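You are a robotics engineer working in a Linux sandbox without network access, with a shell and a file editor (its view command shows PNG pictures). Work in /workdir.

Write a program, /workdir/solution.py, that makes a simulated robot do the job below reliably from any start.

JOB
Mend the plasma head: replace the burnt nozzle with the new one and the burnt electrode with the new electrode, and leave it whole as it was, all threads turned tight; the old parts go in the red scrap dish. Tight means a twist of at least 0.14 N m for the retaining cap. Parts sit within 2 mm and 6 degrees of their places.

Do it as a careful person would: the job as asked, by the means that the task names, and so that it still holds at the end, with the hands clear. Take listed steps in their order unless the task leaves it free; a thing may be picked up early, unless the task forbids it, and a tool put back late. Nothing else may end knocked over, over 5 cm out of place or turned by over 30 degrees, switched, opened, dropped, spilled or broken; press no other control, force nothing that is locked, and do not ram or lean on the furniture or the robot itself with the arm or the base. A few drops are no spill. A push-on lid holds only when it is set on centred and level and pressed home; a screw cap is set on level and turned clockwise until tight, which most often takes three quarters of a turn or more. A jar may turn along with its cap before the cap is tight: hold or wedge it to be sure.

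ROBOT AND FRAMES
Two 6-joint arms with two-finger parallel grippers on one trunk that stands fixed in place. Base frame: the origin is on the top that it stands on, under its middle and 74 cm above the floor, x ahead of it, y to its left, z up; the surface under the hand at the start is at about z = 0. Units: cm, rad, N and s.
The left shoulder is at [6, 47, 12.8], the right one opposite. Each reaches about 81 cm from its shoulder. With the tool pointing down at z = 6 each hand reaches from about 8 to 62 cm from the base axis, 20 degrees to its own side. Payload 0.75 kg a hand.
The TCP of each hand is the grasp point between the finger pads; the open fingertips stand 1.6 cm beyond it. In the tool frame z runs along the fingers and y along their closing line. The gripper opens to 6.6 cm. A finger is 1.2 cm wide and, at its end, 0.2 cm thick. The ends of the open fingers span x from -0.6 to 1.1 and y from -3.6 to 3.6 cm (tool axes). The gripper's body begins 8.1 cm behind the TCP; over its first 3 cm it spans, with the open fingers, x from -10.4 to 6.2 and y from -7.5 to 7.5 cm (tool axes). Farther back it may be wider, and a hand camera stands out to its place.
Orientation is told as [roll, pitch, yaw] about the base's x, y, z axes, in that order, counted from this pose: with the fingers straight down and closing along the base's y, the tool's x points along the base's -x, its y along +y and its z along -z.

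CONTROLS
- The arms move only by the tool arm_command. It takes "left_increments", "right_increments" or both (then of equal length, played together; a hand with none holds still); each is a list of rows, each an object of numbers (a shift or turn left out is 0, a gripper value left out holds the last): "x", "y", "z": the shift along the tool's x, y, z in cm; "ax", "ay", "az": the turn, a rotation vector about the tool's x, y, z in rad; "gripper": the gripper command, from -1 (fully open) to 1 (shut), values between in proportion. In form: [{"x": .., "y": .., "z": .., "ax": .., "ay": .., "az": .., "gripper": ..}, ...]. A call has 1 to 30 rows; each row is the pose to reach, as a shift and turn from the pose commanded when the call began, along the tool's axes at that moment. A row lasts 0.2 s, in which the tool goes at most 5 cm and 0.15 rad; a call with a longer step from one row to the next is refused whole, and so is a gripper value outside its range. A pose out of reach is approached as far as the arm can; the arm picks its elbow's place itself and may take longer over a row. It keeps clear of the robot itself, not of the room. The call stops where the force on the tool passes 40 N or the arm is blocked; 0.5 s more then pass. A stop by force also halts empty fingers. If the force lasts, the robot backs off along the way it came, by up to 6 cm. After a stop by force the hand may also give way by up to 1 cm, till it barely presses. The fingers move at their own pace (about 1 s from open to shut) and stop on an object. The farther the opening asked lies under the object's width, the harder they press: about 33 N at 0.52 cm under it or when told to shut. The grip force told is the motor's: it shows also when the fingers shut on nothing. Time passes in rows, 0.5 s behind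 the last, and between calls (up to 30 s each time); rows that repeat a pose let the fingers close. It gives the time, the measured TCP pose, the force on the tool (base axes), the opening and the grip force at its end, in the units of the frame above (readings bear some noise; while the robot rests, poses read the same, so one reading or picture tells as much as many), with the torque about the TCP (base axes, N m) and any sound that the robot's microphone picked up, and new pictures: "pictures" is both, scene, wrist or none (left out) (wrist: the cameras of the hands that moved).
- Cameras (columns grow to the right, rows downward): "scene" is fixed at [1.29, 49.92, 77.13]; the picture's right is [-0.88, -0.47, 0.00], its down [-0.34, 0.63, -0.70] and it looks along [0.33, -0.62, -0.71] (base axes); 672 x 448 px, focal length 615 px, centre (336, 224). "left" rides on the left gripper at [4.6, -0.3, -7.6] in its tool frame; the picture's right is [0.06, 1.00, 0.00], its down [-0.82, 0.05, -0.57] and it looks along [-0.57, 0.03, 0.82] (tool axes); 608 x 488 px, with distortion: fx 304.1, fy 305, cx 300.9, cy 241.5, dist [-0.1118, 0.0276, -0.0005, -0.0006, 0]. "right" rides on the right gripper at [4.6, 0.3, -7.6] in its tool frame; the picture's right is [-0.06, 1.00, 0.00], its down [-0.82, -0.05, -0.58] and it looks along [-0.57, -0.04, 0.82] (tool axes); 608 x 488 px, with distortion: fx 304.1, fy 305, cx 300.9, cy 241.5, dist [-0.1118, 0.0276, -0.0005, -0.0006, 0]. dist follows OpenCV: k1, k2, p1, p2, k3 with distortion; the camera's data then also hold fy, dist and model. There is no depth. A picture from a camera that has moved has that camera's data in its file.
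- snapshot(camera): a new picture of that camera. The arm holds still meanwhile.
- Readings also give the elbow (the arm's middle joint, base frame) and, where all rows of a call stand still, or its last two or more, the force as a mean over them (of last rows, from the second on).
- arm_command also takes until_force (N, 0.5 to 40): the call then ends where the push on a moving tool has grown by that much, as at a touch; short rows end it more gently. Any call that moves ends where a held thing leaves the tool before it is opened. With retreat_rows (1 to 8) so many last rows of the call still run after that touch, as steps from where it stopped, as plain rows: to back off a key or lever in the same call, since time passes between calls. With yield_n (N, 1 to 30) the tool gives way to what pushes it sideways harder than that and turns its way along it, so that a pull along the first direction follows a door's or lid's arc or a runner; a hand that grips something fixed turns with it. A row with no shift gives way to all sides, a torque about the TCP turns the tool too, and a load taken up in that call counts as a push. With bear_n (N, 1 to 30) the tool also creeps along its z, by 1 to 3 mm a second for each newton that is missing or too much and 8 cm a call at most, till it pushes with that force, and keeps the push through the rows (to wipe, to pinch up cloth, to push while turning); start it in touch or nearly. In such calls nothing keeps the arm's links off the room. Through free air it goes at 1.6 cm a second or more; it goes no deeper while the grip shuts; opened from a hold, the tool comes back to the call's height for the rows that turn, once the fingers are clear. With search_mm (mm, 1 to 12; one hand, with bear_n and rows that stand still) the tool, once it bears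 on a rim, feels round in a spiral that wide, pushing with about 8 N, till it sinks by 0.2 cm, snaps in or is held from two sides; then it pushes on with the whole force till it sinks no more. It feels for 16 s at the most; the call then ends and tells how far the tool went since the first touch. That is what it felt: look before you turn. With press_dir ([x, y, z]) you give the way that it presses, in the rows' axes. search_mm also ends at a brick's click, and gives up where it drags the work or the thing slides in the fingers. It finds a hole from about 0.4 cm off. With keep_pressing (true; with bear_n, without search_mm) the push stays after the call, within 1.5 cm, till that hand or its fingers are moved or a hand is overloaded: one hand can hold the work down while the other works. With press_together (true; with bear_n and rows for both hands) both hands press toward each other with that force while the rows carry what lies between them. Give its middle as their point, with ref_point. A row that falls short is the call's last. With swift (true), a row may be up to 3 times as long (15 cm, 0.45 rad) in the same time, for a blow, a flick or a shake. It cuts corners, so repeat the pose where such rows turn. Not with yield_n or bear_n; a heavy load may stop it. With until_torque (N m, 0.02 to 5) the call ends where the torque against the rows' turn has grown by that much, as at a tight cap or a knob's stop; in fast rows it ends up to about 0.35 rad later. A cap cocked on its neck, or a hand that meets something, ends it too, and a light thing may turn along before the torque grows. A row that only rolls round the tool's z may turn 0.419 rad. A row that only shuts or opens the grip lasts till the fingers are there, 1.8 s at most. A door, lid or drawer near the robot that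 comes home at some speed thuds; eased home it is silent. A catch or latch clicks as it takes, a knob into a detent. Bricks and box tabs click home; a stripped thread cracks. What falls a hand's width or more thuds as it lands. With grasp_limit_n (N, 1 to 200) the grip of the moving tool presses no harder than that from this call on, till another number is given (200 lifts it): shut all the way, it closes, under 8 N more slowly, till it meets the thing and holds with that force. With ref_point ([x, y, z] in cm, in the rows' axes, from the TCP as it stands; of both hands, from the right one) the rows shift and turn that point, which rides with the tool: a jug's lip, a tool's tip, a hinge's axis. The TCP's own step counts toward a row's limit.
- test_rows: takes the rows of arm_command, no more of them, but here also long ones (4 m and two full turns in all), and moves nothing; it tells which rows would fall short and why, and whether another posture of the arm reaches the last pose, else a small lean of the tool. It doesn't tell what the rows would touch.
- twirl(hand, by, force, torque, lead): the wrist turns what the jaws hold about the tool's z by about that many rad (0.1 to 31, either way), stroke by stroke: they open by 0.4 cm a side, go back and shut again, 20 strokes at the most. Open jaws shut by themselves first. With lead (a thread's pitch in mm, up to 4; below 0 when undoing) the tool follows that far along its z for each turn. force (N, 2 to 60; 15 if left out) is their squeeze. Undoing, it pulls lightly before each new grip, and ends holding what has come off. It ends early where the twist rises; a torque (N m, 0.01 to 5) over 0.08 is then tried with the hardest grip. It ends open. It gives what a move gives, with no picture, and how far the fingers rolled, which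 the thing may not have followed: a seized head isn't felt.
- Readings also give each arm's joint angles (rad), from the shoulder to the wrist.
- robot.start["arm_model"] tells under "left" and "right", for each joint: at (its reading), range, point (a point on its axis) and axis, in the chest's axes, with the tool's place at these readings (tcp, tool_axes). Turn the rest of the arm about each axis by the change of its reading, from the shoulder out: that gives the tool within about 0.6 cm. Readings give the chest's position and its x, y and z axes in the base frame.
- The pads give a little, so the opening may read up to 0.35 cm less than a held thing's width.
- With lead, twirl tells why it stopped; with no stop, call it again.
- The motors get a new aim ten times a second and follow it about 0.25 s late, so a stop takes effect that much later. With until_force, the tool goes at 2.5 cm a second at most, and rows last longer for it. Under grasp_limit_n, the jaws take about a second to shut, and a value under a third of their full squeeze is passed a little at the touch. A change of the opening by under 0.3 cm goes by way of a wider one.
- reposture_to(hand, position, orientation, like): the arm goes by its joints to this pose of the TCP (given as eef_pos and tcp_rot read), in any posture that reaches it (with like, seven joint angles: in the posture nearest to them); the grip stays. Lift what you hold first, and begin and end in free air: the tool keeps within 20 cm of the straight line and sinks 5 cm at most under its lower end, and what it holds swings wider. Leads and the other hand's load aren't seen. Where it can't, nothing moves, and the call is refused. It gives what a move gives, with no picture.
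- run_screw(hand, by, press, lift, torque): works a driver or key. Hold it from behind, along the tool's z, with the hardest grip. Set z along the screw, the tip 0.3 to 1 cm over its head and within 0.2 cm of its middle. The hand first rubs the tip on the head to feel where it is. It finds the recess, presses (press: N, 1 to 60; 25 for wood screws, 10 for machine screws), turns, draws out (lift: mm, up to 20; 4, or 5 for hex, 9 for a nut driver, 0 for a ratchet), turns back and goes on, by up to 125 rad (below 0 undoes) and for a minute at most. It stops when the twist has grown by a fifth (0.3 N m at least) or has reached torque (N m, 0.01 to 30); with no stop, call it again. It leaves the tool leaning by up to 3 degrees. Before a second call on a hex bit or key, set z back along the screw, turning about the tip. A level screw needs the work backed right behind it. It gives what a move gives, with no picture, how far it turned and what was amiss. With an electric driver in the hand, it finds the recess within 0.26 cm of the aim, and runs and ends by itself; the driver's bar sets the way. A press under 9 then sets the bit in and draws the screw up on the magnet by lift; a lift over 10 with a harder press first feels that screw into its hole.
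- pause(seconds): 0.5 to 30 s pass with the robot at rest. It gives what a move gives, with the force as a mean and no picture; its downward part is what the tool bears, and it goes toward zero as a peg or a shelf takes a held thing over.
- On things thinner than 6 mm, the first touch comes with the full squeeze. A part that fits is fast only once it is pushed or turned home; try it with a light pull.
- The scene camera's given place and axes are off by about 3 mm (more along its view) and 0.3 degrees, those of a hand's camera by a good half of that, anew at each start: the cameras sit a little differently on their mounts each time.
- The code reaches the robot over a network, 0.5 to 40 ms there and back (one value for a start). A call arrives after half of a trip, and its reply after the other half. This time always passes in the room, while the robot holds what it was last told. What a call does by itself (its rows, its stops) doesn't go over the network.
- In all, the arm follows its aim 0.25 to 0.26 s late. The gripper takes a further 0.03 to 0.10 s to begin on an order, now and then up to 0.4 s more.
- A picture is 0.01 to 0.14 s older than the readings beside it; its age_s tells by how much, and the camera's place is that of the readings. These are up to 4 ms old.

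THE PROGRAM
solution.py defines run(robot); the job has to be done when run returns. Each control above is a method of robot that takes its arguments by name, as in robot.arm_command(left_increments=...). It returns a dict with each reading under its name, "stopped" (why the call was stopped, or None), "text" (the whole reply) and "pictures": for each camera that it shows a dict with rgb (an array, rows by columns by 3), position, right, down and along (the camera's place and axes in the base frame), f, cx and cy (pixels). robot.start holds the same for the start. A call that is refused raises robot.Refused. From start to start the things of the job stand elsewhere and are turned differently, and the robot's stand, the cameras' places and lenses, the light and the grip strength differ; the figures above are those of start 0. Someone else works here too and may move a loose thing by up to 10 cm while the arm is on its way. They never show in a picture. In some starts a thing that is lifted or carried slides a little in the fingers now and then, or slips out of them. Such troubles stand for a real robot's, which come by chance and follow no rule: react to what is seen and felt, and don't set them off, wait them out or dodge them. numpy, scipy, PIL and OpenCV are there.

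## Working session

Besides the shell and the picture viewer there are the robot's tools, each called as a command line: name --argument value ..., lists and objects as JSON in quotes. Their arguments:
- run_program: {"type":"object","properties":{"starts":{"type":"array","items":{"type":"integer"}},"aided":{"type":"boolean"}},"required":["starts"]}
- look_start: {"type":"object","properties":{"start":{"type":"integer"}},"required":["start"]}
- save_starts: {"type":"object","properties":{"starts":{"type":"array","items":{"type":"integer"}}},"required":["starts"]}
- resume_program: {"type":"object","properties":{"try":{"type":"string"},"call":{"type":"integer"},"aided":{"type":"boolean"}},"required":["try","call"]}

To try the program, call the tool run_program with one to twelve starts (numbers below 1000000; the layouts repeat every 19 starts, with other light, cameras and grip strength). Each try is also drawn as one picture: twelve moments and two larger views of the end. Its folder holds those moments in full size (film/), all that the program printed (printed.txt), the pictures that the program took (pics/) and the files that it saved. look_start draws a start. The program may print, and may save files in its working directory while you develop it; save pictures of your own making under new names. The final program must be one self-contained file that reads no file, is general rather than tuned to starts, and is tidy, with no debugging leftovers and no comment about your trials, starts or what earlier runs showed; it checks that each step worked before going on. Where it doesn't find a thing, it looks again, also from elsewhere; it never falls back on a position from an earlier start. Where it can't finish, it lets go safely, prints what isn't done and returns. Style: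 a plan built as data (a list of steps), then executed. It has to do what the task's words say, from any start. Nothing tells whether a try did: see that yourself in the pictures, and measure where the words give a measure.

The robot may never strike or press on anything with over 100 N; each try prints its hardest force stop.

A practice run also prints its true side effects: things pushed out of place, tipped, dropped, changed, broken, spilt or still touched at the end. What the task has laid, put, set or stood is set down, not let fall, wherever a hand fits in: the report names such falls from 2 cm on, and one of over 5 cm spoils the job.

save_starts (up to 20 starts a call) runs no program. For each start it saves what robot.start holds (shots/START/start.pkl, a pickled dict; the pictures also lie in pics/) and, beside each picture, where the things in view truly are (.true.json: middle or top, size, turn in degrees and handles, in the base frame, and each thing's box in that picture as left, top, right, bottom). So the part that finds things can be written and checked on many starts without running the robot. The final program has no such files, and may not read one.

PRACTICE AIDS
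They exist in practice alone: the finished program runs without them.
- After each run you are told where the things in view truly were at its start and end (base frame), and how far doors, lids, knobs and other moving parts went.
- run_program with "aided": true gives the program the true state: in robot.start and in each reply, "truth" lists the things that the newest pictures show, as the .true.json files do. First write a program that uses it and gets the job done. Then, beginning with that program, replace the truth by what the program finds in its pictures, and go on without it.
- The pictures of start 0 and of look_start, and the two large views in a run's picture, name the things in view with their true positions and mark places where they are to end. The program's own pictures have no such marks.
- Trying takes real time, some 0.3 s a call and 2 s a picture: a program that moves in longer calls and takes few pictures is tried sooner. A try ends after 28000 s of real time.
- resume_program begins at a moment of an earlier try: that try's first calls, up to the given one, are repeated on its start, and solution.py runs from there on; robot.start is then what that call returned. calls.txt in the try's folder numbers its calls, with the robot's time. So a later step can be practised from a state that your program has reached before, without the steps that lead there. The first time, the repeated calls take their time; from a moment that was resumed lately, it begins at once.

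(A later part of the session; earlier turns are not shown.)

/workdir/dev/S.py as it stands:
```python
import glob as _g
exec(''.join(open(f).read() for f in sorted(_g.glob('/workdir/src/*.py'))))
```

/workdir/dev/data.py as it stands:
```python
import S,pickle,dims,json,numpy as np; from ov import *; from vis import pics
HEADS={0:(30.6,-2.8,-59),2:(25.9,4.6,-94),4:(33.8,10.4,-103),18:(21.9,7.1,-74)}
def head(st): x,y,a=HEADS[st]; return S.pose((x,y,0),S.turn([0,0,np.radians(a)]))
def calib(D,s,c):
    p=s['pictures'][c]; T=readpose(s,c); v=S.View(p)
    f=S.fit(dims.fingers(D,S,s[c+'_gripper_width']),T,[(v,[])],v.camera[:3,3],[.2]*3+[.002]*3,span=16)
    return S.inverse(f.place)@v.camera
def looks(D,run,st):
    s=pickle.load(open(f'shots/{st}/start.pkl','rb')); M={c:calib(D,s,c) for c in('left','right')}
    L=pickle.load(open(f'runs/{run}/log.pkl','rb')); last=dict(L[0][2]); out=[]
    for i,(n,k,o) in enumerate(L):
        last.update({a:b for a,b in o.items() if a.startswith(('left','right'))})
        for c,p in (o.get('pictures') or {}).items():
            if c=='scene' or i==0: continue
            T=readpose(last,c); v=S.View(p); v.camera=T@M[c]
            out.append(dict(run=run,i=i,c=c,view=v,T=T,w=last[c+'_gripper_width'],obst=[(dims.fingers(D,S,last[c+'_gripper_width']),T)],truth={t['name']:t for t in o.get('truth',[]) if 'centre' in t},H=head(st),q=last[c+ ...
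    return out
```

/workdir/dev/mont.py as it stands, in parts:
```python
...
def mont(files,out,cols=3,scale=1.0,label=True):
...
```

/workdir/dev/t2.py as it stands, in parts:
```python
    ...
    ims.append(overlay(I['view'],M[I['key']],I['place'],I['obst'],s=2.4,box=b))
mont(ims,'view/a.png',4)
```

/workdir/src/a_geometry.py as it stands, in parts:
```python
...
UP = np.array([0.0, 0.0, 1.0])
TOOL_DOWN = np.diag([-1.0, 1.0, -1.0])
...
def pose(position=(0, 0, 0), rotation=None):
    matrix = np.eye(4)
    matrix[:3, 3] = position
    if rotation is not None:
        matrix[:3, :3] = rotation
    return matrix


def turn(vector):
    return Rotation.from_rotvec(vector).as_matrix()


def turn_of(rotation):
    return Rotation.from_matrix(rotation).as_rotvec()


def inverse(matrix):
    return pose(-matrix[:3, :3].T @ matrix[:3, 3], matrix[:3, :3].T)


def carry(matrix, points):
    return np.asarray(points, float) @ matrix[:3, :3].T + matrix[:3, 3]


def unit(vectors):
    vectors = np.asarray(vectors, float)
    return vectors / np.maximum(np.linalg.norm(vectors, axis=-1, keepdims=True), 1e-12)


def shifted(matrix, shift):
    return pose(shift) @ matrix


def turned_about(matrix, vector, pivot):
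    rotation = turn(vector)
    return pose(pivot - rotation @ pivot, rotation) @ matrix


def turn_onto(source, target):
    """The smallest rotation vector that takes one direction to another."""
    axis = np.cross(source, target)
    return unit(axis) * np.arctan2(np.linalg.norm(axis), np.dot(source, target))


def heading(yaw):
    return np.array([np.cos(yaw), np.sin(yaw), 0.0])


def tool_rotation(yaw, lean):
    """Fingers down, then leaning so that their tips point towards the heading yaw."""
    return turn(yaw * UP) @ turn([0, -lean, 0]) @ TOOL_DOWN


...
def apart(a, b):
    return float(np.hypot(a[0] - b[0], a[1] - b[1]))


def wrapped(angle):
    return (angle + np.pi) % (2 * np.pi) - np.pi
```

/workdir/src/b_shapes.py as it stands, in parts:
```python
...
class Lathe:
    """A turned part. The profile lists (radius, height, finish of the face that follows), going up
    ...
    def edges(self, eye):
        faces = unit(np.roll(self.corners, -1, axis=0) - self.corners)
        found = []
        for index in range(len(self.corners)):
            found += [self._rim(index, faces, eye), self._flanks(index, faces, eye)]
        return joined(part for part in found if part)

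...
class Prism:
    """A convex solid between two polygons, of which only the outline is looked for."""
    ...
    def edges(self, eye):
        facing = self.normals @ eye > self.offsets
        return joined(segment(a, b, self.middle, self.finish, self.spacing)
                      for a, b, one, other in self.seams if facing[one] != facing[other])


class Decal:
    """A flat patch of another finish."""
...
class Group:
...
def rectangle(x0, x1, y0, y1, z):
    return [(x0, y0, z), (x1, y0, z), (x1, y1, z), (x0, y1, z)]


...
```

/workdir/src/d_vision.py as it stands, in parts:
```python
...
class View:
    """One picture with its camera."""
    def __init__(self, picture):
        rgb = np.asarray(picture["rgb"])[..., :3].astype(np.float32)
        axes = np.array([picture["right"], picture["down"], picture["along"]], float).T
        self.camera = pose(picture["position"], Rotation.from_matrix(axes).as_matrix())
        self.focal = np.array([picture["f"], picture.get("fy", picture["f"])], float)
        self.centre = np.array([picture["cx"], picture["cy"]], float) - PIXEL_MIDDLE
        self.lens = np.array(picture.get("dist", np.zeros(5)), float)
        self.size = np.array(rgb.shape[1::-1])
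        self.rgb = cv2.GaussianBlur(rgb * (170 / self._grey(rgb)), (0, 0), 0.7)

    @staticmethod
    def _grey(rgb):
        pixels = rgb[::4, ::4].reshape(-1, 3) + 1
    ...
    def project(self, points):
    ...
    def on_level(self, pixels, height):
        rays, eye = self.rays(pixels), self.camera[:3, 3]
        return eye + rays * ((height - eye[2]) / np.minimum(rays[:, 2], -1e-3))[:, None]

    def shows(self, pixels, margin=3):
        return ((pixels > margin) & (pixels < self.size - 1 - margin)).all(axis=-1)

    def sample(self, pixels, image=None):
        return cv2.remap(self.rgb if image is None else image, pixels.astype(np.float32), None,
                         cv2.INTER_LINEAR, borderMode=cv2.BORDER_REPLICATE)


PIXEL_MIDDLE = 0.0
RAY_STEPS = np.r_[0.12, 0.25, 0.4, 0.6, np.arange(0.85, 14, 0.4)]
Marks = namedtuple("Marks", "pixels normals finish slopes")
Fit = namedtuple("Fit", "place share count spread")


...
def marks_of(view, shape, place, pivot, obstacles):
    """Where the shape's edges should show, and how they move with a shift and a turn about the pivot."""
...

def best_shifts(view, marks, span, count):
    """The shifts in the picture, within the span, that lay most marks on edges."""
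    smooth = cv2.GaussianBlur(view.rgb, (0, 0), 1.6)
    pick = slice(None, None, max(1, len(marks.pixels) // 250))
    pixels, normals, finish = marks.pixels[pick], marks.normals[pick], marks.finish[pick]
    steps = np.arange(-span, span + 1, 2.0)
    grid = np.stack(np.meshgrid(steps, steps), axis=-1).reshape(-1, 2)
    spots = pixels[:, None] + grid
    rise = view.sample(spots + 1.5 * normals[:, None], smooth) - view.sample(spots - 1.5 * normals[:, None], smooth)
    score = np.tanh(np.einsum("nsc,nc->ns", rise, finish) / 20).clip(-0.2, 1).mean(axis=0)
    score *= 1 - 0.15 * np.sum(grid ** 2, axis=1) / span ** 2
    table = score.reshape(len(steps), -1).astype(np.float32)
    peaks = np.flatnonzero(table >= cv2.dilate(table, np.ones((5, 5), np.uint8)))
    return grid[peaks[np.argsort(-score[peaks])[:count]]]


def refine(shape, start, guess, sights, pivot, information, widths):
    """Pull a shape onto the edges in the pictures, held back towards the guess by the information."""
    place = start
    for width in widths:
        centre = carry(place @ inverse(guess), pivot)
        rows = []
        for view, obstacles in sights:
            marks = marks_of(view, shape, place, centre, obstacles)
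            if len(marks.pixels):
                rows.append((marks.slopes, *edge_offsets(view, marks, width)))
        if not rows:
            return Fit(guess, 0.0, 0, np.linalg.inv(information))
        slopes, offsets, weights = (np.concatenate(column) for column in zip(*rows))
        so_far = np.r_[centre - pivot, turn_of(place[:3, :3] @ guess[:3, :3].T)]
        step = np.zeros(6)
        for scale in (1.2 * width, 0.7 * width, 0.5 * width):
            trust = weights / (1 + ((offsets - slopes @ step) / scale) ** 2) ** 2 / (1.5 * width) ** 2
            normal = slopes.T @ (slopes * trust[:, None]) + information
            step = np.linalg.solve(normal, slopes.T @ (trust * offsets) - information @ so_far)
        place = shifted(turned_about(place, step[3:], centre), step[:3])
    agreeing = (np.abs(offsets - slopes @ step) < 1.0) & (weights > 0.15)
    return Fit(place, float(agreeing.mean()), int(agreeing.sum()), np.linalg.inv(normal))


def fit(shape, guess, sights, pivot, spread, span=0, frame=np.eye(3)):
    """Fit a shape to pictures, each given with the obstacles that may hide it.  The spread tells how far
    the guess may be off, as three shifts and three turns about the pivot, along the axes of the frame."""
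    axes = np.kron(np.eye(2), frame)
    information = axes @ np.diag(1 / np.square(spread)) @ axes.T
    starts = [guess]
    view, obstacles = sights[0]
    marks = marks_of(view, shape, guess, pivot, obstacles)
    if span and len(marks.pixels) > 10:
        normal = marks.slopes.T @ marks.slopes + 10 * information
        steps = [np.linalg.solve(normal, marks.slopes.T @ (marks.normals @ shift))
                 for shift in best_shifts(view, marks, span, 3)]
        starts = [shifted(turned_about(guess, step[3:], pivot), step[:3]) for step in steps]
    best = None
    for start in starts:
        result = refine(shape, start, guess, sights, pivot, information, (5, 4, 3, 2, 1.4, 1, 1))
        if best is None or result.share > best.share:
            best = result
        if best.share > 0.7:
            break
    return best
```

```bash
cd /workdir && cat > dev/t.py <<'E'
from data import *; from mont import mont
np.set_printoptions(suppress=True,linewidth=220,precision=2)
R={}
ims=[]
for r in range(19):
    s=pickle.load(open(f'shots/{r}/start.pkl','rb'))
    for c in('scene','left','right'):
        v=S.View(s['pictures'][c]); hsv=cv2.cvtColor(v.rgb/255,cv2.COLOR_RGB2HSV)
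        if c=='scene': ims.append(np.clip(v.rgb,0,255)[...,::-1].astype('uint8')); cv2.putText(ims[-1],'%d f=%d'%(r,v.focal[0]),(5,25),0,.9,(255,0,255),2)
        for t in json.load(open(f'shots/{r}/pics/000_{c}.true.json'))['things']:
            if 'box' not in t: continue
            b=t['box']; P=hsv[b[1]:b[3],b[0]:b[2]].reshape(-1,3); P=P[(P[:,1]>.35)&(P[:,2]>.2)]
            P[:,0]=(P[:,0]+60)%360-60; P=P[P[:,0]<80]
            if len(P)>15: R.setdefault(t['name'],[]).append(np.r_[np.percentile(P[:,0],[10,50,90]),np.percentile(P[:,1],[50]),np.percentile(P[:,2],[10,50])])
for k,v in R.items(): v=np.array(v); print(k,len(v),'\n  min',v.min(0),'\n  med',np.median(v,0),'\n  max',v.max(0))
mont(ims,'view/a.png',4,.7)
E
python3 dev/t.py
```

```text
new electrode 32 
  min [18.65 20.48 21.07  0.42  0.22  0.27] 
  med [22.23 25.19 29.46  0.53  0.32  0.46] 
  max [26.01 27.41 34.7   0.6   0.59  0.74]
new nozzle 31 
  min [18.36 20.19 21.35  0.54  0.31  0.44] 
  med [20.06 21.56 22.75  0.59  0.43  0.53] 
  max [22.61 23.57 29.07  0.62  0.54  0.59]
retaining cap 45 
  min [ 3.04 38.57 40.36  0.47  0.28  0.47] 
  med [37.93 41.01 42.19  0.59  0.39  0.54] 
  max [41.26 42.29 45.66  0.63  0.52  0.61]
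burnt nozzle 42 
  min [ 1.42 25.76 38.61  0.48  0.22  0.28] 
  med [34.28 39.72 41.37  0.54  0.26  0.46] 
  max [38.99 41.92 42.91  0.59  0.37  0.65]
head leaflet 46 
  min [ 1.94 17.28 19.73  0.47  0.3   0.53] 
  med [15.75 34.63 38.61  0.52  0.48  0.58] 
  max [19.13 40.46 42.42  0.54  0.57  0.69]
red scrap dish 28 
  min [-2.36 -0.56  1.15  0.44  0.23  0.3 ] 
  med [0.25 1.91 3.11 0.5  0.37 0.53] 
  max [ 3.01  3.89 40.13  0.55  0.45  0.61]
green spares tray 19 
  min [20.39 21.74 22.21  0.43  0.22  0.27] 
  med [21.76 23.57 29.27  0.56  0.33  0.47] 
  max [26.01 38.86 41.16  0.6   0.52  0.65]
die spring 30 
  min [40.11 41.7  42.83  0.4   0.36  0.51] 
  med [42.35 43.67 44.58  0.54  0.46  0.59] 
  max [43.98 45.2  46.19  0.6   0.54  0.67]
plasma head 30 
  min [-0.66  2.05  3.34  0.44  0.26  0.45] 
  med [38.6  41.05 42.2   0.6   0.4   0.52] 
  max [41.26 42.29 45.66  0.63  0.49  0.58]
```

View /workdir/view/a.png

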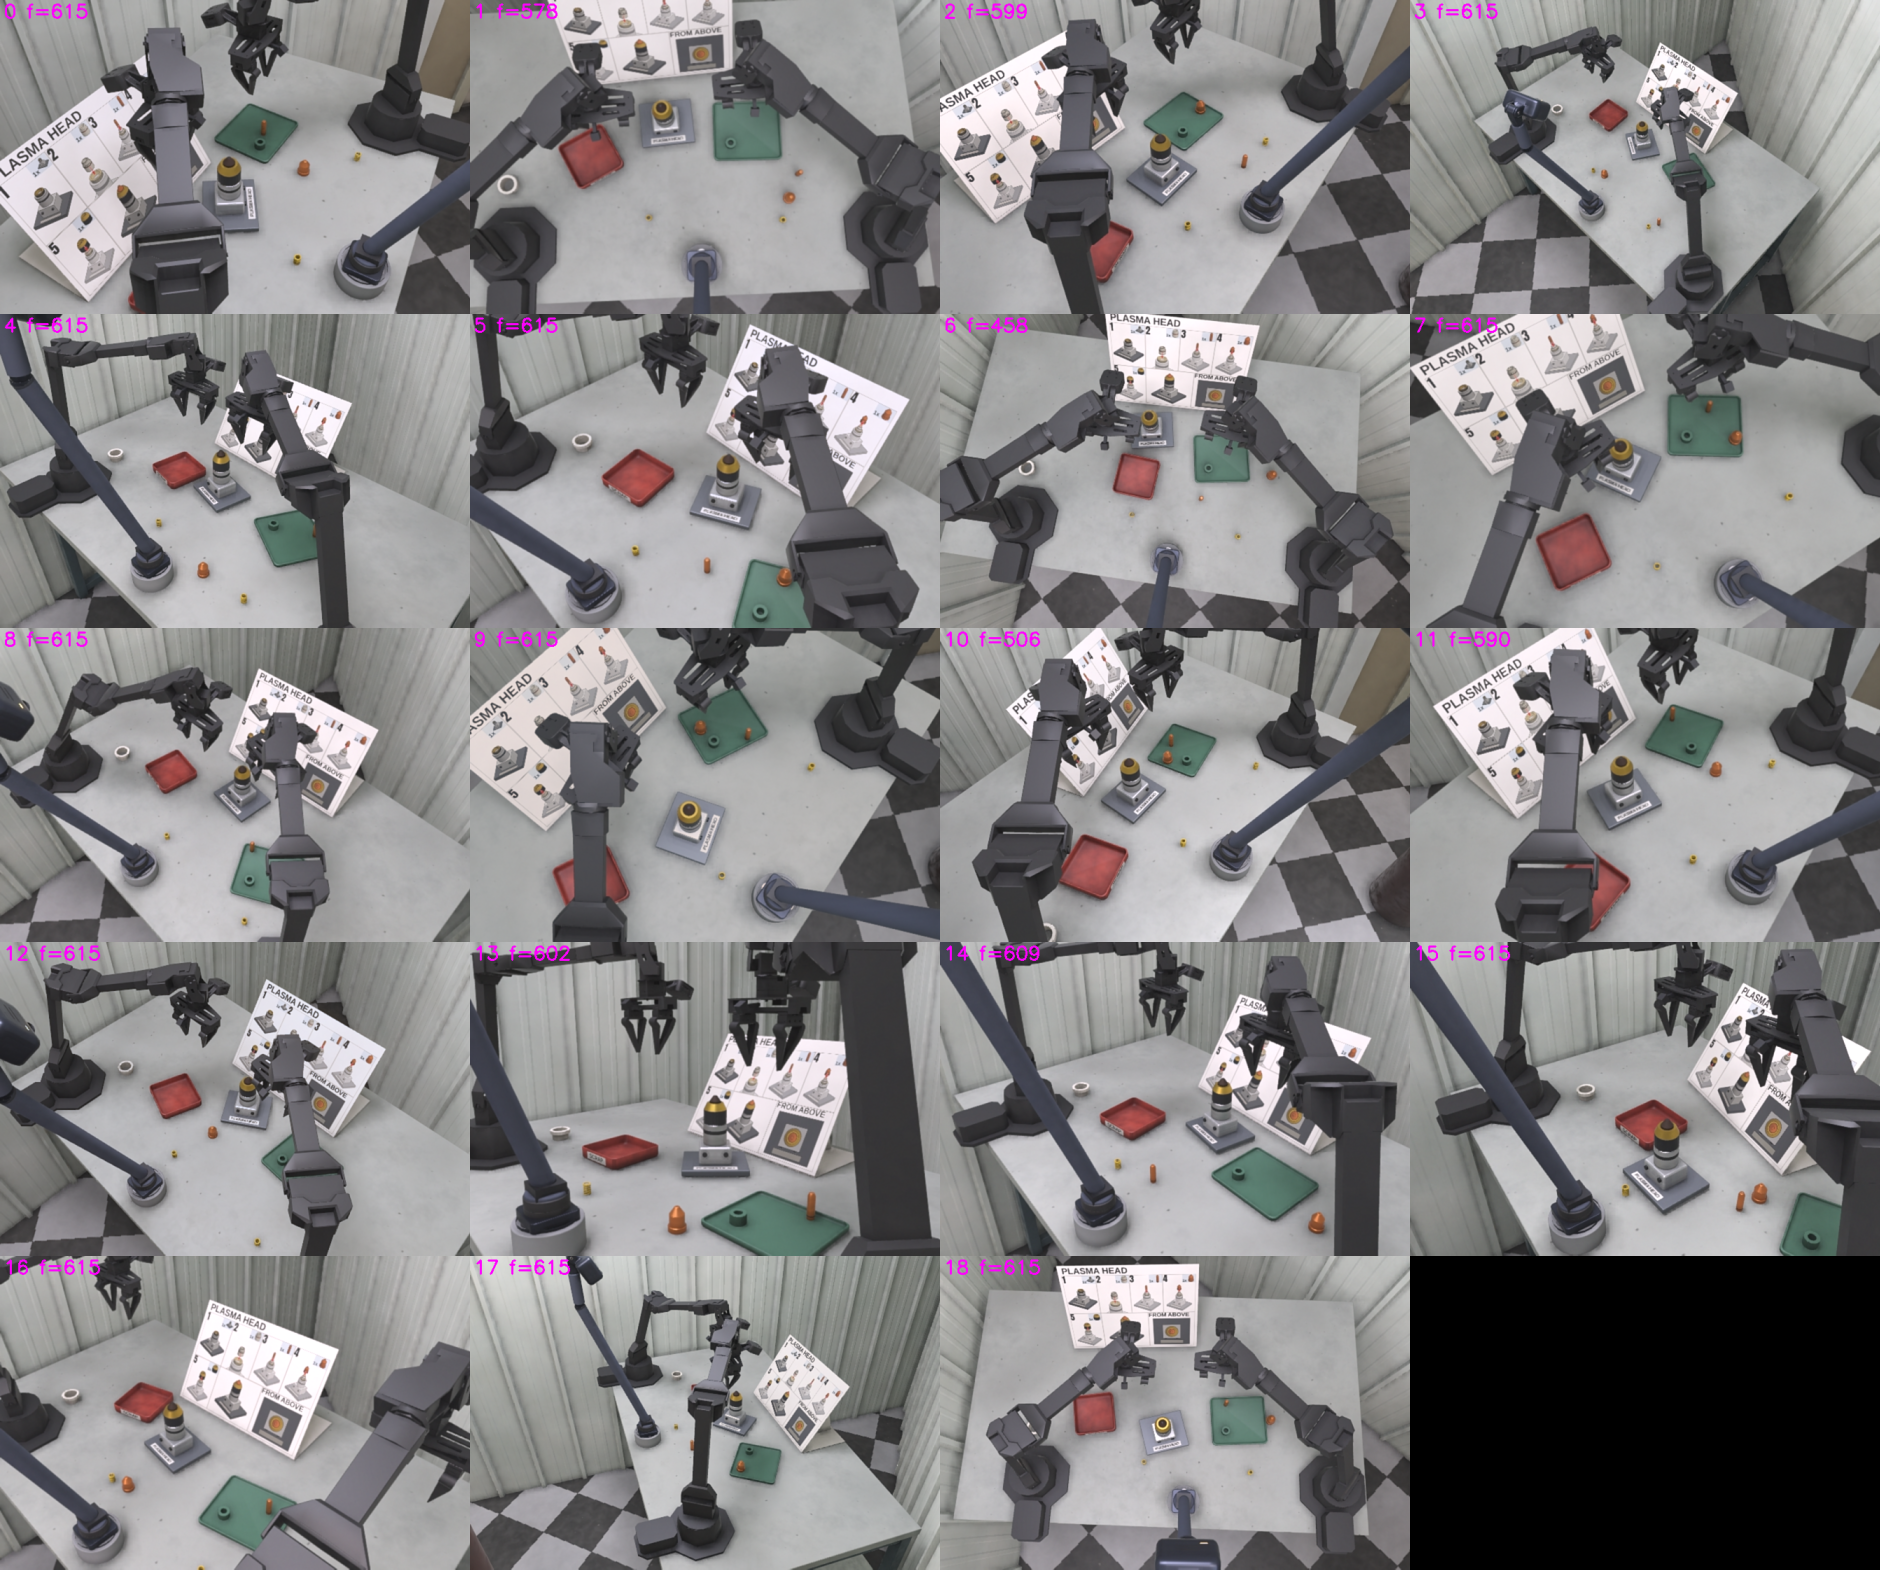

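```bash
cd /workdir && python3 - <<'E'
s=open('src/a_geometry.py').read()
s=s.replace('''    return Rotation.from_rotvec(vector).as_matrix()
''','''    return cv2.Rodrigues(np.array(vector, float))[0]
''').replace('''def turn_onto(''','''def between(start, end, share):
    """The pose that share of the way along the straight move from start to end."""
    rotation = turn(share * turn_of(end[:3, :3] @ start[:3, :3].T)) @ start[:3, :3]
    return pose(start[:3, 3] + share * (end[:3, 3] - start[:3, 3]), rotation)


def turn_onto(''').replace('''def tool_rotation(''','''def bearing(start, end):
    return float(np.arctan2(end[1] - start[1], end[0] - start[0]))


def tool_rotation(''')
s=s.replace('''

def wrapped(angle):
    return (angle + np.pi) % (2 * np.pi) - np.pi
''','')
open('src/a_geometry.py','w').write(s)
s=open('src/d_vision.py').read()
s=s.replace(" - PIXEL_MIDDLE","").replace("PIXEL_MIDDLE = 0.0\n","")
s=s.replace('''def best_shifts(view, marks, span, count):
    """The shifts in the picture, within the span, that lay most marks on edges."""
    smooth = cv2.GaussianBlur(view.rgb, (0, 0), 1.6)
    pick = slice(None, None, max(1, len(marks.pixels) // 250))''','''def best_shifts(view, marks, span, count):
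    """The shifts in the picture, within the span, that lay most marks on edges, each with its score."""
    smooth = view.smooth
    pick = slice(None, None, max(1, len(marks.pixels) // 150))''')
s=s.replace("    return grid[peaks[np.argsort(-score[peaks])[:count]]]","    return [(score[peak], grid[peak]) for peak in peaks[np.argsort(-score[peaks])[:count]]]")
s=s.replace("for shift in best_shifts(view, marks, span, 3)]","for _, shift in best_shifts(view, marks, span, 3)]")
s=s.replace('''(0, 0), 0.7)
''','''(0, 0), 0.7)
        self.smooth = cv2.GaussianBlur(self.rgb, (0, 0), 1.5)
        self.hsv = cv2.cvtColor(self.rgb / 255, cv2.COLOR_RGB2HSV)
''')
s=s.replace('''    def shows(''','''    def scale_at(self, point):
        """Pixels to the cm."""
        return self.focal[0] / max(carry(inverse(self.camera), point)[2], 1.0)

    def shows(''')
open('src/d_vision.py','w').write(s)
E
cat > src/c_parts.py <<'E'
# --------------------------------------------------------------------------------------------- parts

Tint = namedtuple("Tint", "hues saturation values")
COPPER_TINT = Tint((12, 33), 0.36, (0.17, 2))
BRASS_TINT = Tint((34, 54), 0.36, (0.17, 2))
RED_TINT = Tint((-14, 10), 0.33, (0.17, 2))
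BURNT_TINT = Tint((-30, 45), 0.08, (0.04, 0.3))

HEAD = Group(
    box(7.02, 6.02, 0, 1.38, SLATE),
    Decal(rectangle(-4.56, 4.56, -5.88, -3.96, 1.39), WHITE),
    box(3.5, 3.5, 1, 5),
    Lathe((0, 5, PLAIN), (2.5, 5, PLAIN), (2.52, 8.01, DARK), (2.52, 8.81, PLAIN), (2.5, 10, PLAIN),
          (1.87, 10.13, BRASS), (1.87, 11.12, BRASS), (1.79, 11.2, BRASS), (1.385, 11.2, PLAIN),
          (1.385, 10, PLAIN), (0, 10, PLAIN)))
SWIRL_RING = Lathe((0.73, 10, PLAIN), (1.25, 10, PLAIN), (1.28, 11.51, RED), (1.28, 11.75, PLAIN),
                   (1.25, 11.9, PLAIN), (1.05, 11.9, PLAIN), (1.05, 12.8, PLAIN), (0.8, 12.8, DARK / 2),
                   (0.73, 12.68, DARK / 2))
CAP = Lathe((1.85, 0, PLAIN), (2.45, 0, DARK), (2.45, 2.89, DARK), (2.41, 2.91, BRASS), (1.73, 4.4, BRASS),
            (1.3, 4.4, BRASS), (1.3, 3.3, PLAIN), (1.85, 2.9, PLAIN))
DISH = Prism(rectangle(-6.1, 6.1, -6.1, 6.1, 0.1), rectangle(-6.5, 6.5, -6.5, 6.5, 2.8), RED)
DISH_FLOOR = 0.4


def nozzle_shape(finish):
    return Lathe((0, 0, PLAIN), (1.39, 0, finish), (1.47, 0.08, finish), (1.47, 0.98, finish),
                 (1.245, 1.06, finish), (1.245, 2.84, finish), (0.4, 4.04, finish), (0, 4.04, finish), spacing=0.1)


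def electrode_shape(finish):
    return Lathe((0, 0, finish), (0.55, 0, finish), (0.65, 0.1, finish), (0.65, 4.07, finish),
                 (0.43, 4.6, finish), (0, 4.6, finish), spacing=0.08)


def fingers_shape(opening):
    """Both fingers in the tool frame, each with the knuckle that hides its root."""
    members = []
    for side in (-1, 1):
        def section(x0, x1, y0, y1, z):
            return rectangle(x0, x1, side * (opening / 2 + y0), side * (opening / 2 + y1), z)
        members += [Prism(section(-0.11, 0.87, -0.01, 0.2, 1.6), section(-2.33, 2.04, 0.6, 3.03, -4.5), DARK, 0.15),
                    Prism(section(-2.33, 3.2, 0.6, 4.5, -5.2), section(-2.33, 3.2, 0.6, 4.5, -6.2))]
    return Group(*members)


def rings(corners):
    return np.array([radius * heading(angle) + height * UP
                     for radius, height in corners for angle in np.arange(16) * np.pi / 8])


def upright(yaws=(0,)):
    return [pose(rotation=turn(yaw * UP)) for yaw in yaws]


class Thing:
    """Something on the bench.  The patch outlines its tinted region; the rests are the ways it can stand."""

    def __init__(self, name, shape, tint, patch, rests, slack, least_fill):
        self.name, self.shape, self.tint, self.patch, self.rests = name, shape, tint, np.array(patch), rests
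        self.slack, self.least_fill = slack, least_fill
        self.place = None

    @property
    def position(self):
        return self.place[:3, 3]


class Part(Thing):
    """A piece of the head.  Heights are those of its foot over the bench: seated, and at the stops on the way
    in, of which the first is clear of the head.  The pinch is the height on the part where it is held."""

    def __init__(self, name, shape, tint, patch, seat, stops, pinch, width, squeeze):
        super().__init__(name, shape, tint, rings(patch), upright(), slack=1.0, least_fill=0.4)
        self.seat, self.stops, self.pinch, self.width, self.squeeze = seat, stops, pinch, width, squeeze


def nozzle(name, finish, tint):
    shape = nozzle_shape(finish)
    return Part(name, shape, tint, shape.corners, 11.9, (15.5, 13.8, 13.15, 12.4, 11.85), 1.75, 2.5, 15)


def electrode(name, finish, tint, pinch):
    shape = electrode_shape(finish)
    return Part(name, shape, tint, shape.corners, 10.0, (13.8, 13.15, 12.3, 11.3, 10.45), pinch, 1.3, 15)


def retaining_cap():
    return Part("retaining cap", CAP, BRASS_TINT, CAP.corners[3:5], 10.1, (16.8, 14.6, 13.2, 11.9, 11.1, 10.45),
                1.4, 4.9, 20)


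def plasma_head():
    return Thing("plasma head", HEAD, BRASS_TINT, rings([(2.41, 13.0), (1.73, 14.5)]),
                 upright(np.arange(24) * np.pi / 12), slack=2.0, least_fill=0.15)


def scrap_dish():
    return Thing("scrap dish", DISH, RED_TINT, rectangle(-6.5, 6.5, -6.5, 6.5, 2.8) + rectangle(-6, 6, -6, 6, 0),
                 upright(np.arange(8) * np.pi / 16), slack=4.5, least_fill=0.25)


E
cat > src/e_finding.py <<'E'
# ------------------------------------------------------------------------------------------- finding

BENCH_X, BENCH_Y = (0.0, 50.0), (-48.0, 48.0)
LEAST_SHARE = 0.45


def on_bench(point):
    return BENCH_X[0] < point[0] < BENCH_X[1] and BENCH_Y[0] < point[1] < BENCH_Y[1]


def blobs(view, tint):
    """The middle and the area, in pixels, of each region of that tint."""
    hue, saturation, value = np.moveaxis(view.hsv, 2, 0)
    mask = (((hue - tint.hues[0]) % 360 < tint.hues[1] - tint.hues[0]) & (saturation > tint.saturation)
            & (value > tint.values[0]) & (value < tint.values[1]))
    mask = cv2.morphologyEx(mask.astype(np.uint8), cv2.MORPH_CLOSE, np.ones((3, 3), np.uint8))
    _, _, stats, middles = cv2.connectedComponentsWithStats(mask)
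    return [(middle, area) for middle, area in zip(middles[1:], stats[1:, cv2.CC_STAT_AREA]) if area >= 10]


def guesses(view, thing):
    """The poses in which the thing would make one of the blobs, each with how much of its patch that fills."""
    for pixel, area in blobs(view, thing.tint):
        for rest in thing.rests:
            middle = carry(rest, thing.patch.mean(axis=0))
            spot = view.on_level(pixel, middle[2])[0]
            if on_bench(spot):
                guess = shifted(rest, spot - middle)
                outline = cv2.convexHull(view.project(carry(guess, thing.patch)).astype(np.float32))
                fill = area / max(cv2.contourArea(outline), 1.0)
                if thing.least_fill < fill < 1.6:
                    yield guess, fill


def search(view, thing, obstacles=()):
    """The fits of a thing anywhere in a picture, the best first."""
    trials = []
    for guess, fill in guesses(view, thing):
        marks = marks_of(view, thing.shape, guess, guess[:3, 3], ())
        if len(marks.pixels) > 20:
            span = min(4 + thing.slack * view.scale_at(guess[:3, 3]), 50)
            trials.append((best_shifts(view, marks, span, 1)[0][0], guess, span))
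    spread = [thing.slack, thing.slack, 0.4, 0.02, 0.02, 0.2]
    fits = [fit(thing.shape, guess, [(view, obstacles)], guess[:3, 3], spread, span)
            for _, guess, span in sorted(trials, key=lambda trial: -trial[0])[:5]]
    return sorted((found for found in fits if found.share > LEAST_SHARE), key=lambda found: -found.share)


def room_map(view, points):
    """For a grid of points on the bench, 1 cm apart, how far the nearest thing or hidden place is."""
    pixels = view.project(points)
    _, saturation, value = np.moveaxis(view.sample(pixels, view.hsv), 2, 0)
    plain = view.shows(pixels) & (saturation < 0.14)
    level = np.median(value[plain]) if plain.any() else 1.0
    plain &= (value > 0.62 * level) & (value < 1.25 * level)
    return cv2.distanceTransform(np.pad(plain, 1).astype(np.uint8), cv2.DIST_L2, 5)[1:-1, 1:-1]


E
cat > dev/t.py <<'E'
from data import *; from mont import mont; import time
np.set_printoptions(suppress=True,linewidth=220,precision=1)
def things():
    H=S.plasma_head(); H.shape=S.Group(S.HEAD,(S.CAP,S.pose((0,0,10.1))),(S.nozzle_shape(S.DARK),S.pose((0,0,11.9))))
    return {'plasma head':H,'red scrap dish':S.scrap_dish(),'new nozzle':S.nozzle('n',S.COPPER,S.COPPER_TINT),'new electrode':S.electrode('e',S.COPPER,S.COPPER_TINT,3)}
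for r in range(19):
    s=pickle.load(open(f'shots/{r}/start.pkl','rb'))
    T={t['name']:t for f in ('scene','left','right') for t in json.load(open(f'shots/{r}/pics/000_{f}.true.json'))['things'] if 'centre' in t}
    v=S.View(s['pictures']['scene']); t0=time.time(); out=''
    for n,th in things().items():
        F=S.search(v,th); out+=' | '+n.split()[-1][:2]
        seen=[]
        for f in F:
            if any(S.apart(f.place[:3,3],p)<2 for p in seen): continue
            seen.append(f.place[:3,3])
            e=S.apart(f.place[:3,3],T[n]['centre']) if n in T else -1
            out+=' %.2f/%d:'%(f.share,f.count)+('%.1f'%e if 0<=e<2 else 'X%s'%f.place[:2,3].round().astype(int))
            if n=='plasma head': out+='(%d)'%((np.degrees(np.arctan2(f.place[1,0],f.place[0,0]))-T[n]['yaw']+180)%360-180)
    print(r,'%.0fs'%(time.time()-t0),out)
E
python3 dev/t.py
```

```text
0 1s  | he 0.84/573:0.7(0) | di | no 0.80/134:0.7 | el 1.00/151:0.5
1 1s  | he 0.79/564:0.5(0) | di 0.86/136:0.8 | no 0.86/139:0.5 | el 0.84/123:0.5
2 2s  | he 0.88/600:0.6(0) | di | no 0.84/138:1.0 | el 0.84/128:0.5
3 1s  | he 0.88/617:0.8(0) | di 0.83/130:1.0 | no 0.79/120:0.6 | el 0.88/136:0.7
4 1s  | he 0.89/577:0.8(0) | di 0.83/130:0.7 | no 0.75/127:0.6 | el
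5 1s  | he 0.86/585:1.1(0) | di 0.74/116:0.8 | no 0.73/111:1.0 | el 0.93/143:0.6
6 1s  | he 0.77/553:0.5(0) | di 0.97/143:0.3 | no 0.90/140:0.4 | el 0.83/122:0.7
7 2s  | he 0.77/552:0.2(0) | di 0.93/138:0.4 | no 0.91/138:0.3 | el 0.97/151:0.3
8 1s  | he 0.86/595:0.3(0) | di 0.94/147:0.4 | no | el 0.87/134:0.2
9 2s  | he 0.85/613:0.8(0) | di | no 0.85/130:0.9 | el 1.00/155:0.7
10 2s  | he 0.90/618:0.7(0) | di 0.72/112:0.5 | no 0.98/164:0.7 0.50/83:X[ 37 -24] | el 1.00/152:0.8
11 1s  | he 0.88/611:0.3(1) | di | no 0.77/131:0.3 | el 1.00/152:0.5
12 1s  | he 0.81/558:0.4(0) | di 0.92/147:0.1 | no 1.00/152:0.1 | el
13 2s  | he 0.90/508:1.7(-179) | di 0.83/129:1.9 | no 0.99/159:1.6 | el 1.00/149:X[ 36 -19]
14 1s  | he 0.84/524:0.3(-3) | di 0.78/121:0.2 | no 0.71/118:0.6 | el 0.99/150:0.2
15 2s  | he 0.85/547:0.5(-1) | di 0.63/98:0.3 | no 0.86/142:0.3 | el 0.98/150:0.4
16 2s  | he 0.87/578:1.6(0) | di 0.71/110:1.0 | no 0.70/117:0.5 | el 1.00/153:1.1
17 1s  | he 0.91/588:X[37  0](0) | di | no 1.00/166:1.7 | el 0.95/143:1.4
18 1s  | he 0.76/524:0.3(-179) | di 0.87/138:0.4 | no 0.94/146:0.3 | el 0.88/129:0.2 0.82/120:X[24  9]
```

```bash
cd /workdir && python3 - <<'E'
s=open('src/d_vision.py').read()
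s=s.replace('''Fit = namedtuple("Fit", "place share count spread")
''','''

class Fit(namedtuple("Fit", "place count total")):
    """A fitted pose, with how many of the marks that should show lie on edges."""

    @property
    def share(self):
        return self.count / max(self.total, 1)

    @property
    def merit(self):
        return self.count - 0.7 * (self.total - self.count)
''')
s=s.replace("return Fit(guess, 0.0, 0, np.linalg.inv(information))","return Fit(guess, 0, 0)")
s=s.replace("return Fit(place, float(agreeing.mean()), int(agreeing.sum()), np.linalg.inv(normal))","return Fit(place, int(agreeing.sum()), len(agreeing))")
s=s.replace("result.share > best.share","result.merit > best.merit")
open('src/d_vision.py','w').write(s)
s=open('src/e_finding.py').read()
s=s.replace('''    return sorted((found for found in fits if found.share > LEAST_SHARE), key=lambda found: -found.share)''','''    return sorted(filter(convincing, fits), key=lambda found: -found.merit)''')
s=s.replace('''def blobs(''','''def convincing(found):
    return found.share > LEAST_SHARE and found.count > 40


def blobs(''').replace("[:5]]","[:6]]")
open('src/e_finding.py','w').write(s)
E
cat > src/f_arm.py <<'E'
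# ---------------------------------------------------------------------------------------------- arms

PINCH = np.array([0.35, 0.0, 1.3])
WIDE_OPEN = 6.6
TRAVEL_HEIGHT = 22.0
FAST, SLOW, CREEP = 3.5, 1.0, 0.25
# How far a joint's command has to lie beyond it before it moves: backwards, forwards.
JOINT_LAG = np.array([[-3, -21, -8, -4, -4, -4], [3, 9, 8, 4, 4, 4]]) / 1000


class Trouble(Exception):
    """A step did not work out."""


class Arm:
    """One arm with its hand and camera.  Its poses are the true ones as far as they are known: the skew and the
    lift, found by looking at the upright head, make up for what the readings get wrong."""

    def __init__(self, robot, side):
        self.robot, self.side = robot, side
        start = robot.start
        model = start["arm_model"][side]
        chest = pose(start["chest position"], squared(np.transpose(start["chest axes"])))
        self.joints = [index for index, (low, high) in enumerate(model["range"]) if high > low]
        self.zero = np.array(model["at"])[self.joints]
        self.range = np.array(model["range"])[self.joints]
        self.points = carry(chest, np.array(model["point"])[self.joints])
        self.axes = unit(np.array(model["axis"])[self.joints]) @ chest[:3, :3].T
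        self.tip = chest @ pose(model["tcp"], squared(np.transpose(model["tool_axes"])))
        self.shoulder = self.points[1]
        self.roll_sign = np.sign(self.axes[5] @ self.tip[:3, 2])
        self.skew, self.lift, self.levelled = np.eye(3), 0.0, False
        self.lag = JOINT_LAG.copy()
        self.held = self.grip = None
        self.aim = self._take(start)
        view = View(start["pictures"][side])
        self.told_mount = self.mount = inverse(self.aim) @ view.camera
        self.mount_merit = 0.0
        self.calibrate_camera(view)

    # Kinematics

    def _chain(self, angles, true):
        rotation, shift, axes, points = np.eye(3), np.zeros(3), [], []
        for axis, point, change in zip(self.axes, self.points, angles - self.zero):
            axes.append(rotation @ axis)
            points.append(rotation @ point + shift)
            wrist, step = rotation, turn(axis * change)
            rotation, shift = rotation @ step, shift + rotation @ (point - step @ point)
        tool = pose(shift, rotation) @ self.tip
        slopes = np.vstack([np.cross(axes, tool[:3, 3] - points).T, np.transpose(axes)])
        if true:
            tool = pose(tool[:3, 3] + self.lift * UP, wrist @ self.skew @ wrist.T @ tool[:3, :3])
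        return tool, slopes, wrist

    def _solve(self, goal, angles, true=True):
        for _ in range(40):
            tool, slopes, _ = self._chain(angles, true)
            error = np.r_[goal[:3, 3] - tool[:3, 3], turn_of(goal[:3, :3] @ tool[:3, :3].T)]
            if np.abs(error * [1, 1, 1, 20, 20, 20]).max() < 2e-3:
                return angles
            step = np.linalg.lstsq(slopes, error, rcond=1e-5)[0]
            angles = np.clip(angles + step / max(1, np.abs(step).max() / 0.4), *self.range.T)
        return None

    def posture(self, goal):
        """The joint angles for a pose that the arm reaches at ease, else None."""
        wrist = goal[:3, 3] - 20 * goal[:3, 2]
        if not 20 < np.linalg.norm(wrist - self.shoulder) < 60.5:
            return None
        swing = (bearing(self.shoulder, wrist) - bearing(self.shoulder, self.points[4])) * self.axes[0, 2]
        angles = self._solve(goal, np.array([self.zero[0] + swing, 0.2, 1.4, 0.0, 1.4, 0.0]))
        if angles is None or angles[2] < 0.2 or not 0.4 < angles[4] < 2.1 or abs(angles[3]) > 1.3:
            return None
        return angles

    @property
    def tool(self):
        return self._chain(self.angles, True)[0]

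    @property
    def roll(self):
        return self.angles[5] * self.roll_sign

    def true_up(self, rotation, lift):
        """Take in that the tool is truly turned by so much more, and so much higher, than was thought."""
        wrist = self._chain(self.angles, False)[2]
        self.skew = wrist.T @ rotation @ wrist @ self.skew
        self.lift += lift
        self.levelled = True

    # Readings

    def _take(self, reply):
        def reading(name):
            return np.array(reply[f"{self.side}_{name}"], float)
        read = pose(reading("eef_pos"), Rotation.from_euler("xyz", reading("tcp_rot")).as_matrix() @ TOOL_DOWN)
        self._follow(read, reading("joint angles")[self.joints])
        self.opening = float(reading("gripper_width"))
        self.twist = float(reading("ft_torque") @ read[:3, 2])
        return read

    def _follow(self, read, near):
        angles = self._solve(read, near, true=False)
        self.angles = near if angles is None else angles

    def look(self):
        view = View(self.robot.snapshot(camera=self.side)["pictures"][self.side])
        self._follow(view.camera @ inverse(self.told_mount), self.angles)
        view.camera = self.tool @ self.mount
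        return view

    def fingers(self):
        return fingers_shape(self.opening), self.tool

    def calibrate_camera(self, view):
        """Find the camera's place on the hand from where the open fingers show."""
        shape, tool = self.fingers()
        found = fit(shape, tool, [(view, ())], view.camera[:3, 3], [0.2] * 3 + [0.002] * 3, span=16)
        if found.merit > self.mount_merit:
            self.mount, self.mount_merit = inverse(found.place) @ view.camera, found.merit

    # Moves

    def _send(self, aims, opening=None, **options):
        """Command a list of poses, as the readings count them.  Tells why the arm stopped short, if it did."""
        for first in range(0, len(aims), 30):
            rows = []
            for aim in aims[first:first + 30]:
                step = inverse(self.aim) @ aim
                numbers = np.r_[step[:3, 3], turn_of(step[:3, :3])].round(5)
                rows.append(dict(zip(("x", "y", "z", "ax", "ay", "az"), numbers.tolist())))
                if opening is not None:
                    rows[-1]["gripper"] = 1 - 2 * opening / WIDE_OPEN
            reply = self.robot.arm_command(**{f"{self.side}_increments": rows}, **options)
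            read = self._take(reply)
            self.aim = read if reply["stopped"] else aim
            if self.held and opening is None and self.opening < self.held.width - 0.55:
                raise Trouble(f"the {self.held.name} has left the fingers")
            if reply["stopped"]:
                return reply["stopped"]
        return None

    def move(self, *goals, step=SLOW, free=True, opening=None):
        """Go along straight lines, each joint's command running ahead by its lag.  Slow moves in free air
        teach the lags."""
        angles = anchor = self.angles
        start, way, aims = self.tool, np.zeros(6), []
        for goal in goals:
            length = np.linalg.norm(goal[:3, 3] - start[:3, 3])
            angle = np.linalg.norm(turn_of(goal[:3, :3] @ start[:3, :3].T))
            count = int(np.ceil(max(length / step, angle / (0.035 * step), 1e-3)))
            shares = (np.arange(count) + 1) / count
            if count > 2 and step > SLOW:
                shares = np.r_[shares[:-1], 1 - 0.4 / count, 1 - 0.1 / count, 1]
            for share in shares:
                angles = self._solve(between(start, goal, share), angles)
                if angles is None:
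                    raise Trouble(f"the {self.side} arm cannot reach that far")
                going = np.abs(angles - anchor) > 0.0006
                way, anchor = np.where(going, np.sign(angles - anchor), way), np.where(going, angles, anchor)
                lag = self.lag.mean(axis=0) + way * (self.lag[1] - self.lag[0]) / 2
                aims.append(self._chain(angles + lag, False)[0])
            start = goal
        stopped = self._send(aims, opening)
        if stopped:
            raise Trouble(f"the {self.side} arm was stopped: {stopped}")
        if free and step <= SLOW:
            self.lag += 0.4 * (angles - self.angles) * np.array([way < 0, way > 0])
            self.lag = np.clip(self.lag, JOINT_LAG - 0.008, JOINT_LAG + 0.008)

    def settle(self, goal, point=PINCH, sideways=0.07, height=0.15):
        """Move in free air until that point of the tool is where it is asked to be."""
        for _ in range(4):
            self.move(goal)
            error = carry(self.tool, point) - carry(goal, point)
            if np.hypot(error[0], error[1]) < sideways and abs(error[2]) < height:
                break

    def aloft(self, tool):
        return shifted(tool, max(0.0, TRAVEL_HEIGHT - tool[2, 3]) * UP)

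    def within_reach(self, tool):
        """The same place with the least lean away from the shoulder that lets the arm reach it."""
        sideways = np.cross(heading(bearing(self.shoulder, tool[:3, 3])), UP)
        for lean in np.arange(0, 0.8, 0.05):
            leaning = turned_about(tool, lean * sideways, carry(tool, PINCH))
            if np.linalg.norm(leaning[:3, 3] - 20 * leaning[:3, 2] - self.shoulder) < 60:
                break
        return leaning

    def travel(self, goal, opening=None):
        """Go to a pose over the top of everything on the bench."""
        if apart(goal[:3, 3], self.tool[:3, 3]) < 4 and goal[2, 3] > self.tool[2, 3] - 1:
            stations = [goal]
        else:
            stations = [self.within_reach(self.aloft(end)) for end in (self.tool, goal)] + [goal]
        self.move(*stations, step=FAST, opening=opening)

    def go_home(self):
        outward = np.sign(self.shoulder[1])
        home = pose(self.shoulder * [1, 1, 0] + [26, -2 * outward, 26], tool_rotation(-0.4 * outward, 0))
        if apart(home[:3, 3], self.tool[:3, 3]) > 3:
            self.travel(home, None if self.held else WIDE_OPEN)

    def at_rest(self):
        """The command under which the joints neither creep nor push."""
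        return self._chain(self.angles + self.lag.mean(axis=0), False)[0]

    def shut(self, squeeze):
        self._send([self.at_rest()] * 5, 0.0, grasp_limit_n=squeeze)

    def release(self, opening):
        self.held = self.grip = None
        self._send([self.at_rest()] * 3, min(opening, WIDE_OPEN))

    def spin(self, angle, step=0.4, **options):
        """Roll the hand about its own axis, clockwise as seen from the wrist."""
        count = int(np.ceil(abs(angle) / step))
        return self._send([self.aim @ pose(rotation=turn(UP * angle * (row + 1) / count)) for row in range(count)],
                          **options)


E
python3 - <<'E'
s=open('/workdir/src/a_geometry.py').read()
s=s.replace('''def inverse(''','''def squared(axes):
    """The nearest true rotation to axes that were given in rounded numbers."""
    return Rotation.from_matrix(axes).as_matrix()


def inverse(''')
open('/workdir/src/a_geometry.py','w').write(s)
s=open('/workdir/src/d_vision.py').read()
s=s.replace("Rotation.from_matrix(axes).as_matrix()","squared(axes)")
open('/workdir/src/d_vision.py','w').write(s)
E
python3 dev/t.py | cut -c1-150 | sed -n '11p;14p;19p'; python3 -c "
import pickle
L=pickle.load(open('/workdir/runs/007_start0/log.pkl','rb'))
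for n,k,o in L:
    if n=='snapshot': print({a:b for a,b in o['pictures'][k['camera']].items() if a!='rgb'}); break
print(L[-1][2]['text'][:900])"
```

```text
10 2s  | he 0.90/618:0.7(0) | di 0.74/115:0.6 | no 0.98/164:0.7 0.50/83:X[ 37 -24] | el 1.00/152:0.8
13 1s  | he 0.89/552:1.6(0) | di 0.83/129:1.9 | no 0.99/159:1.6 | el 1.00/149:X[ 36 -19]
18 1s  | he 0.75/539:0.2(0) | di 0.87/138:0.4 | no 0.94/146:0.3 | el 0.88/129:0.2 0.82/120:X[24  9]
{'position': array([27.82, -6.42, 28.67]), 'right': array([-0.8435,  0.5371, -0.003 ]), 'down': array([0.4363, 0.6886, 0.5792]), 'along': array([ 0.3133,  0.4873, -0.8151]), 'f': 304.1, 'cx': 300.9, 'cy': 241.5, 'fy': 305.0, 'dist': array([-0.1118,  0.0276, -0.0005, -0.0006,  0.    ]), 'model': 'radial', 'age_s': 0.043}
clock: 143.2
left_eef_pos: [20.04, 12.05, 16.15]
left_tcp_rot: [0.007, -0.709, -0.965]
left_wrist_force: [-0.4, 0.3, 1.0]
left_ft_torque: [0.01, -0.01, 0.01]
left_gripper_width: 6.6
left_finger_force: 0.0
left_joint angles: [1.309, -0.271, 0.0, 2.251, -0.463, 0.532, 0.67]
left_elbow: [5.58, 49.03, 43.34]
right_eef_pos: [28.56, -5.91, 14.4]
right_tcp_rot: [-0.009, -0.669, 1.066]
right_wrist_force: [-2.8, -6.3, -1.4]
right_ft_torque: [0.1, -0.04, -0.01]
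right_gripper_width: 0.0
right_finger_force: 26.0
right_joint angles: [1.075, 0.042, 0.0, 1.957, -0.03, 0.475, 0.033]
right_elbow: [9.49, -40.7, 42.66]
right joints allow a turn about the tool's z of: [2.967, -2.967]
chest position: [0.0, -0.01, 12.8]
chest axes: [[1.0, 0.0, 0.0], [0.0, 1.0, 0.0], [0.0, 0.0, 1.0]]
stopped in row 4 (right hand): the held thing left the tool; the commanded pose is now the measured one
```

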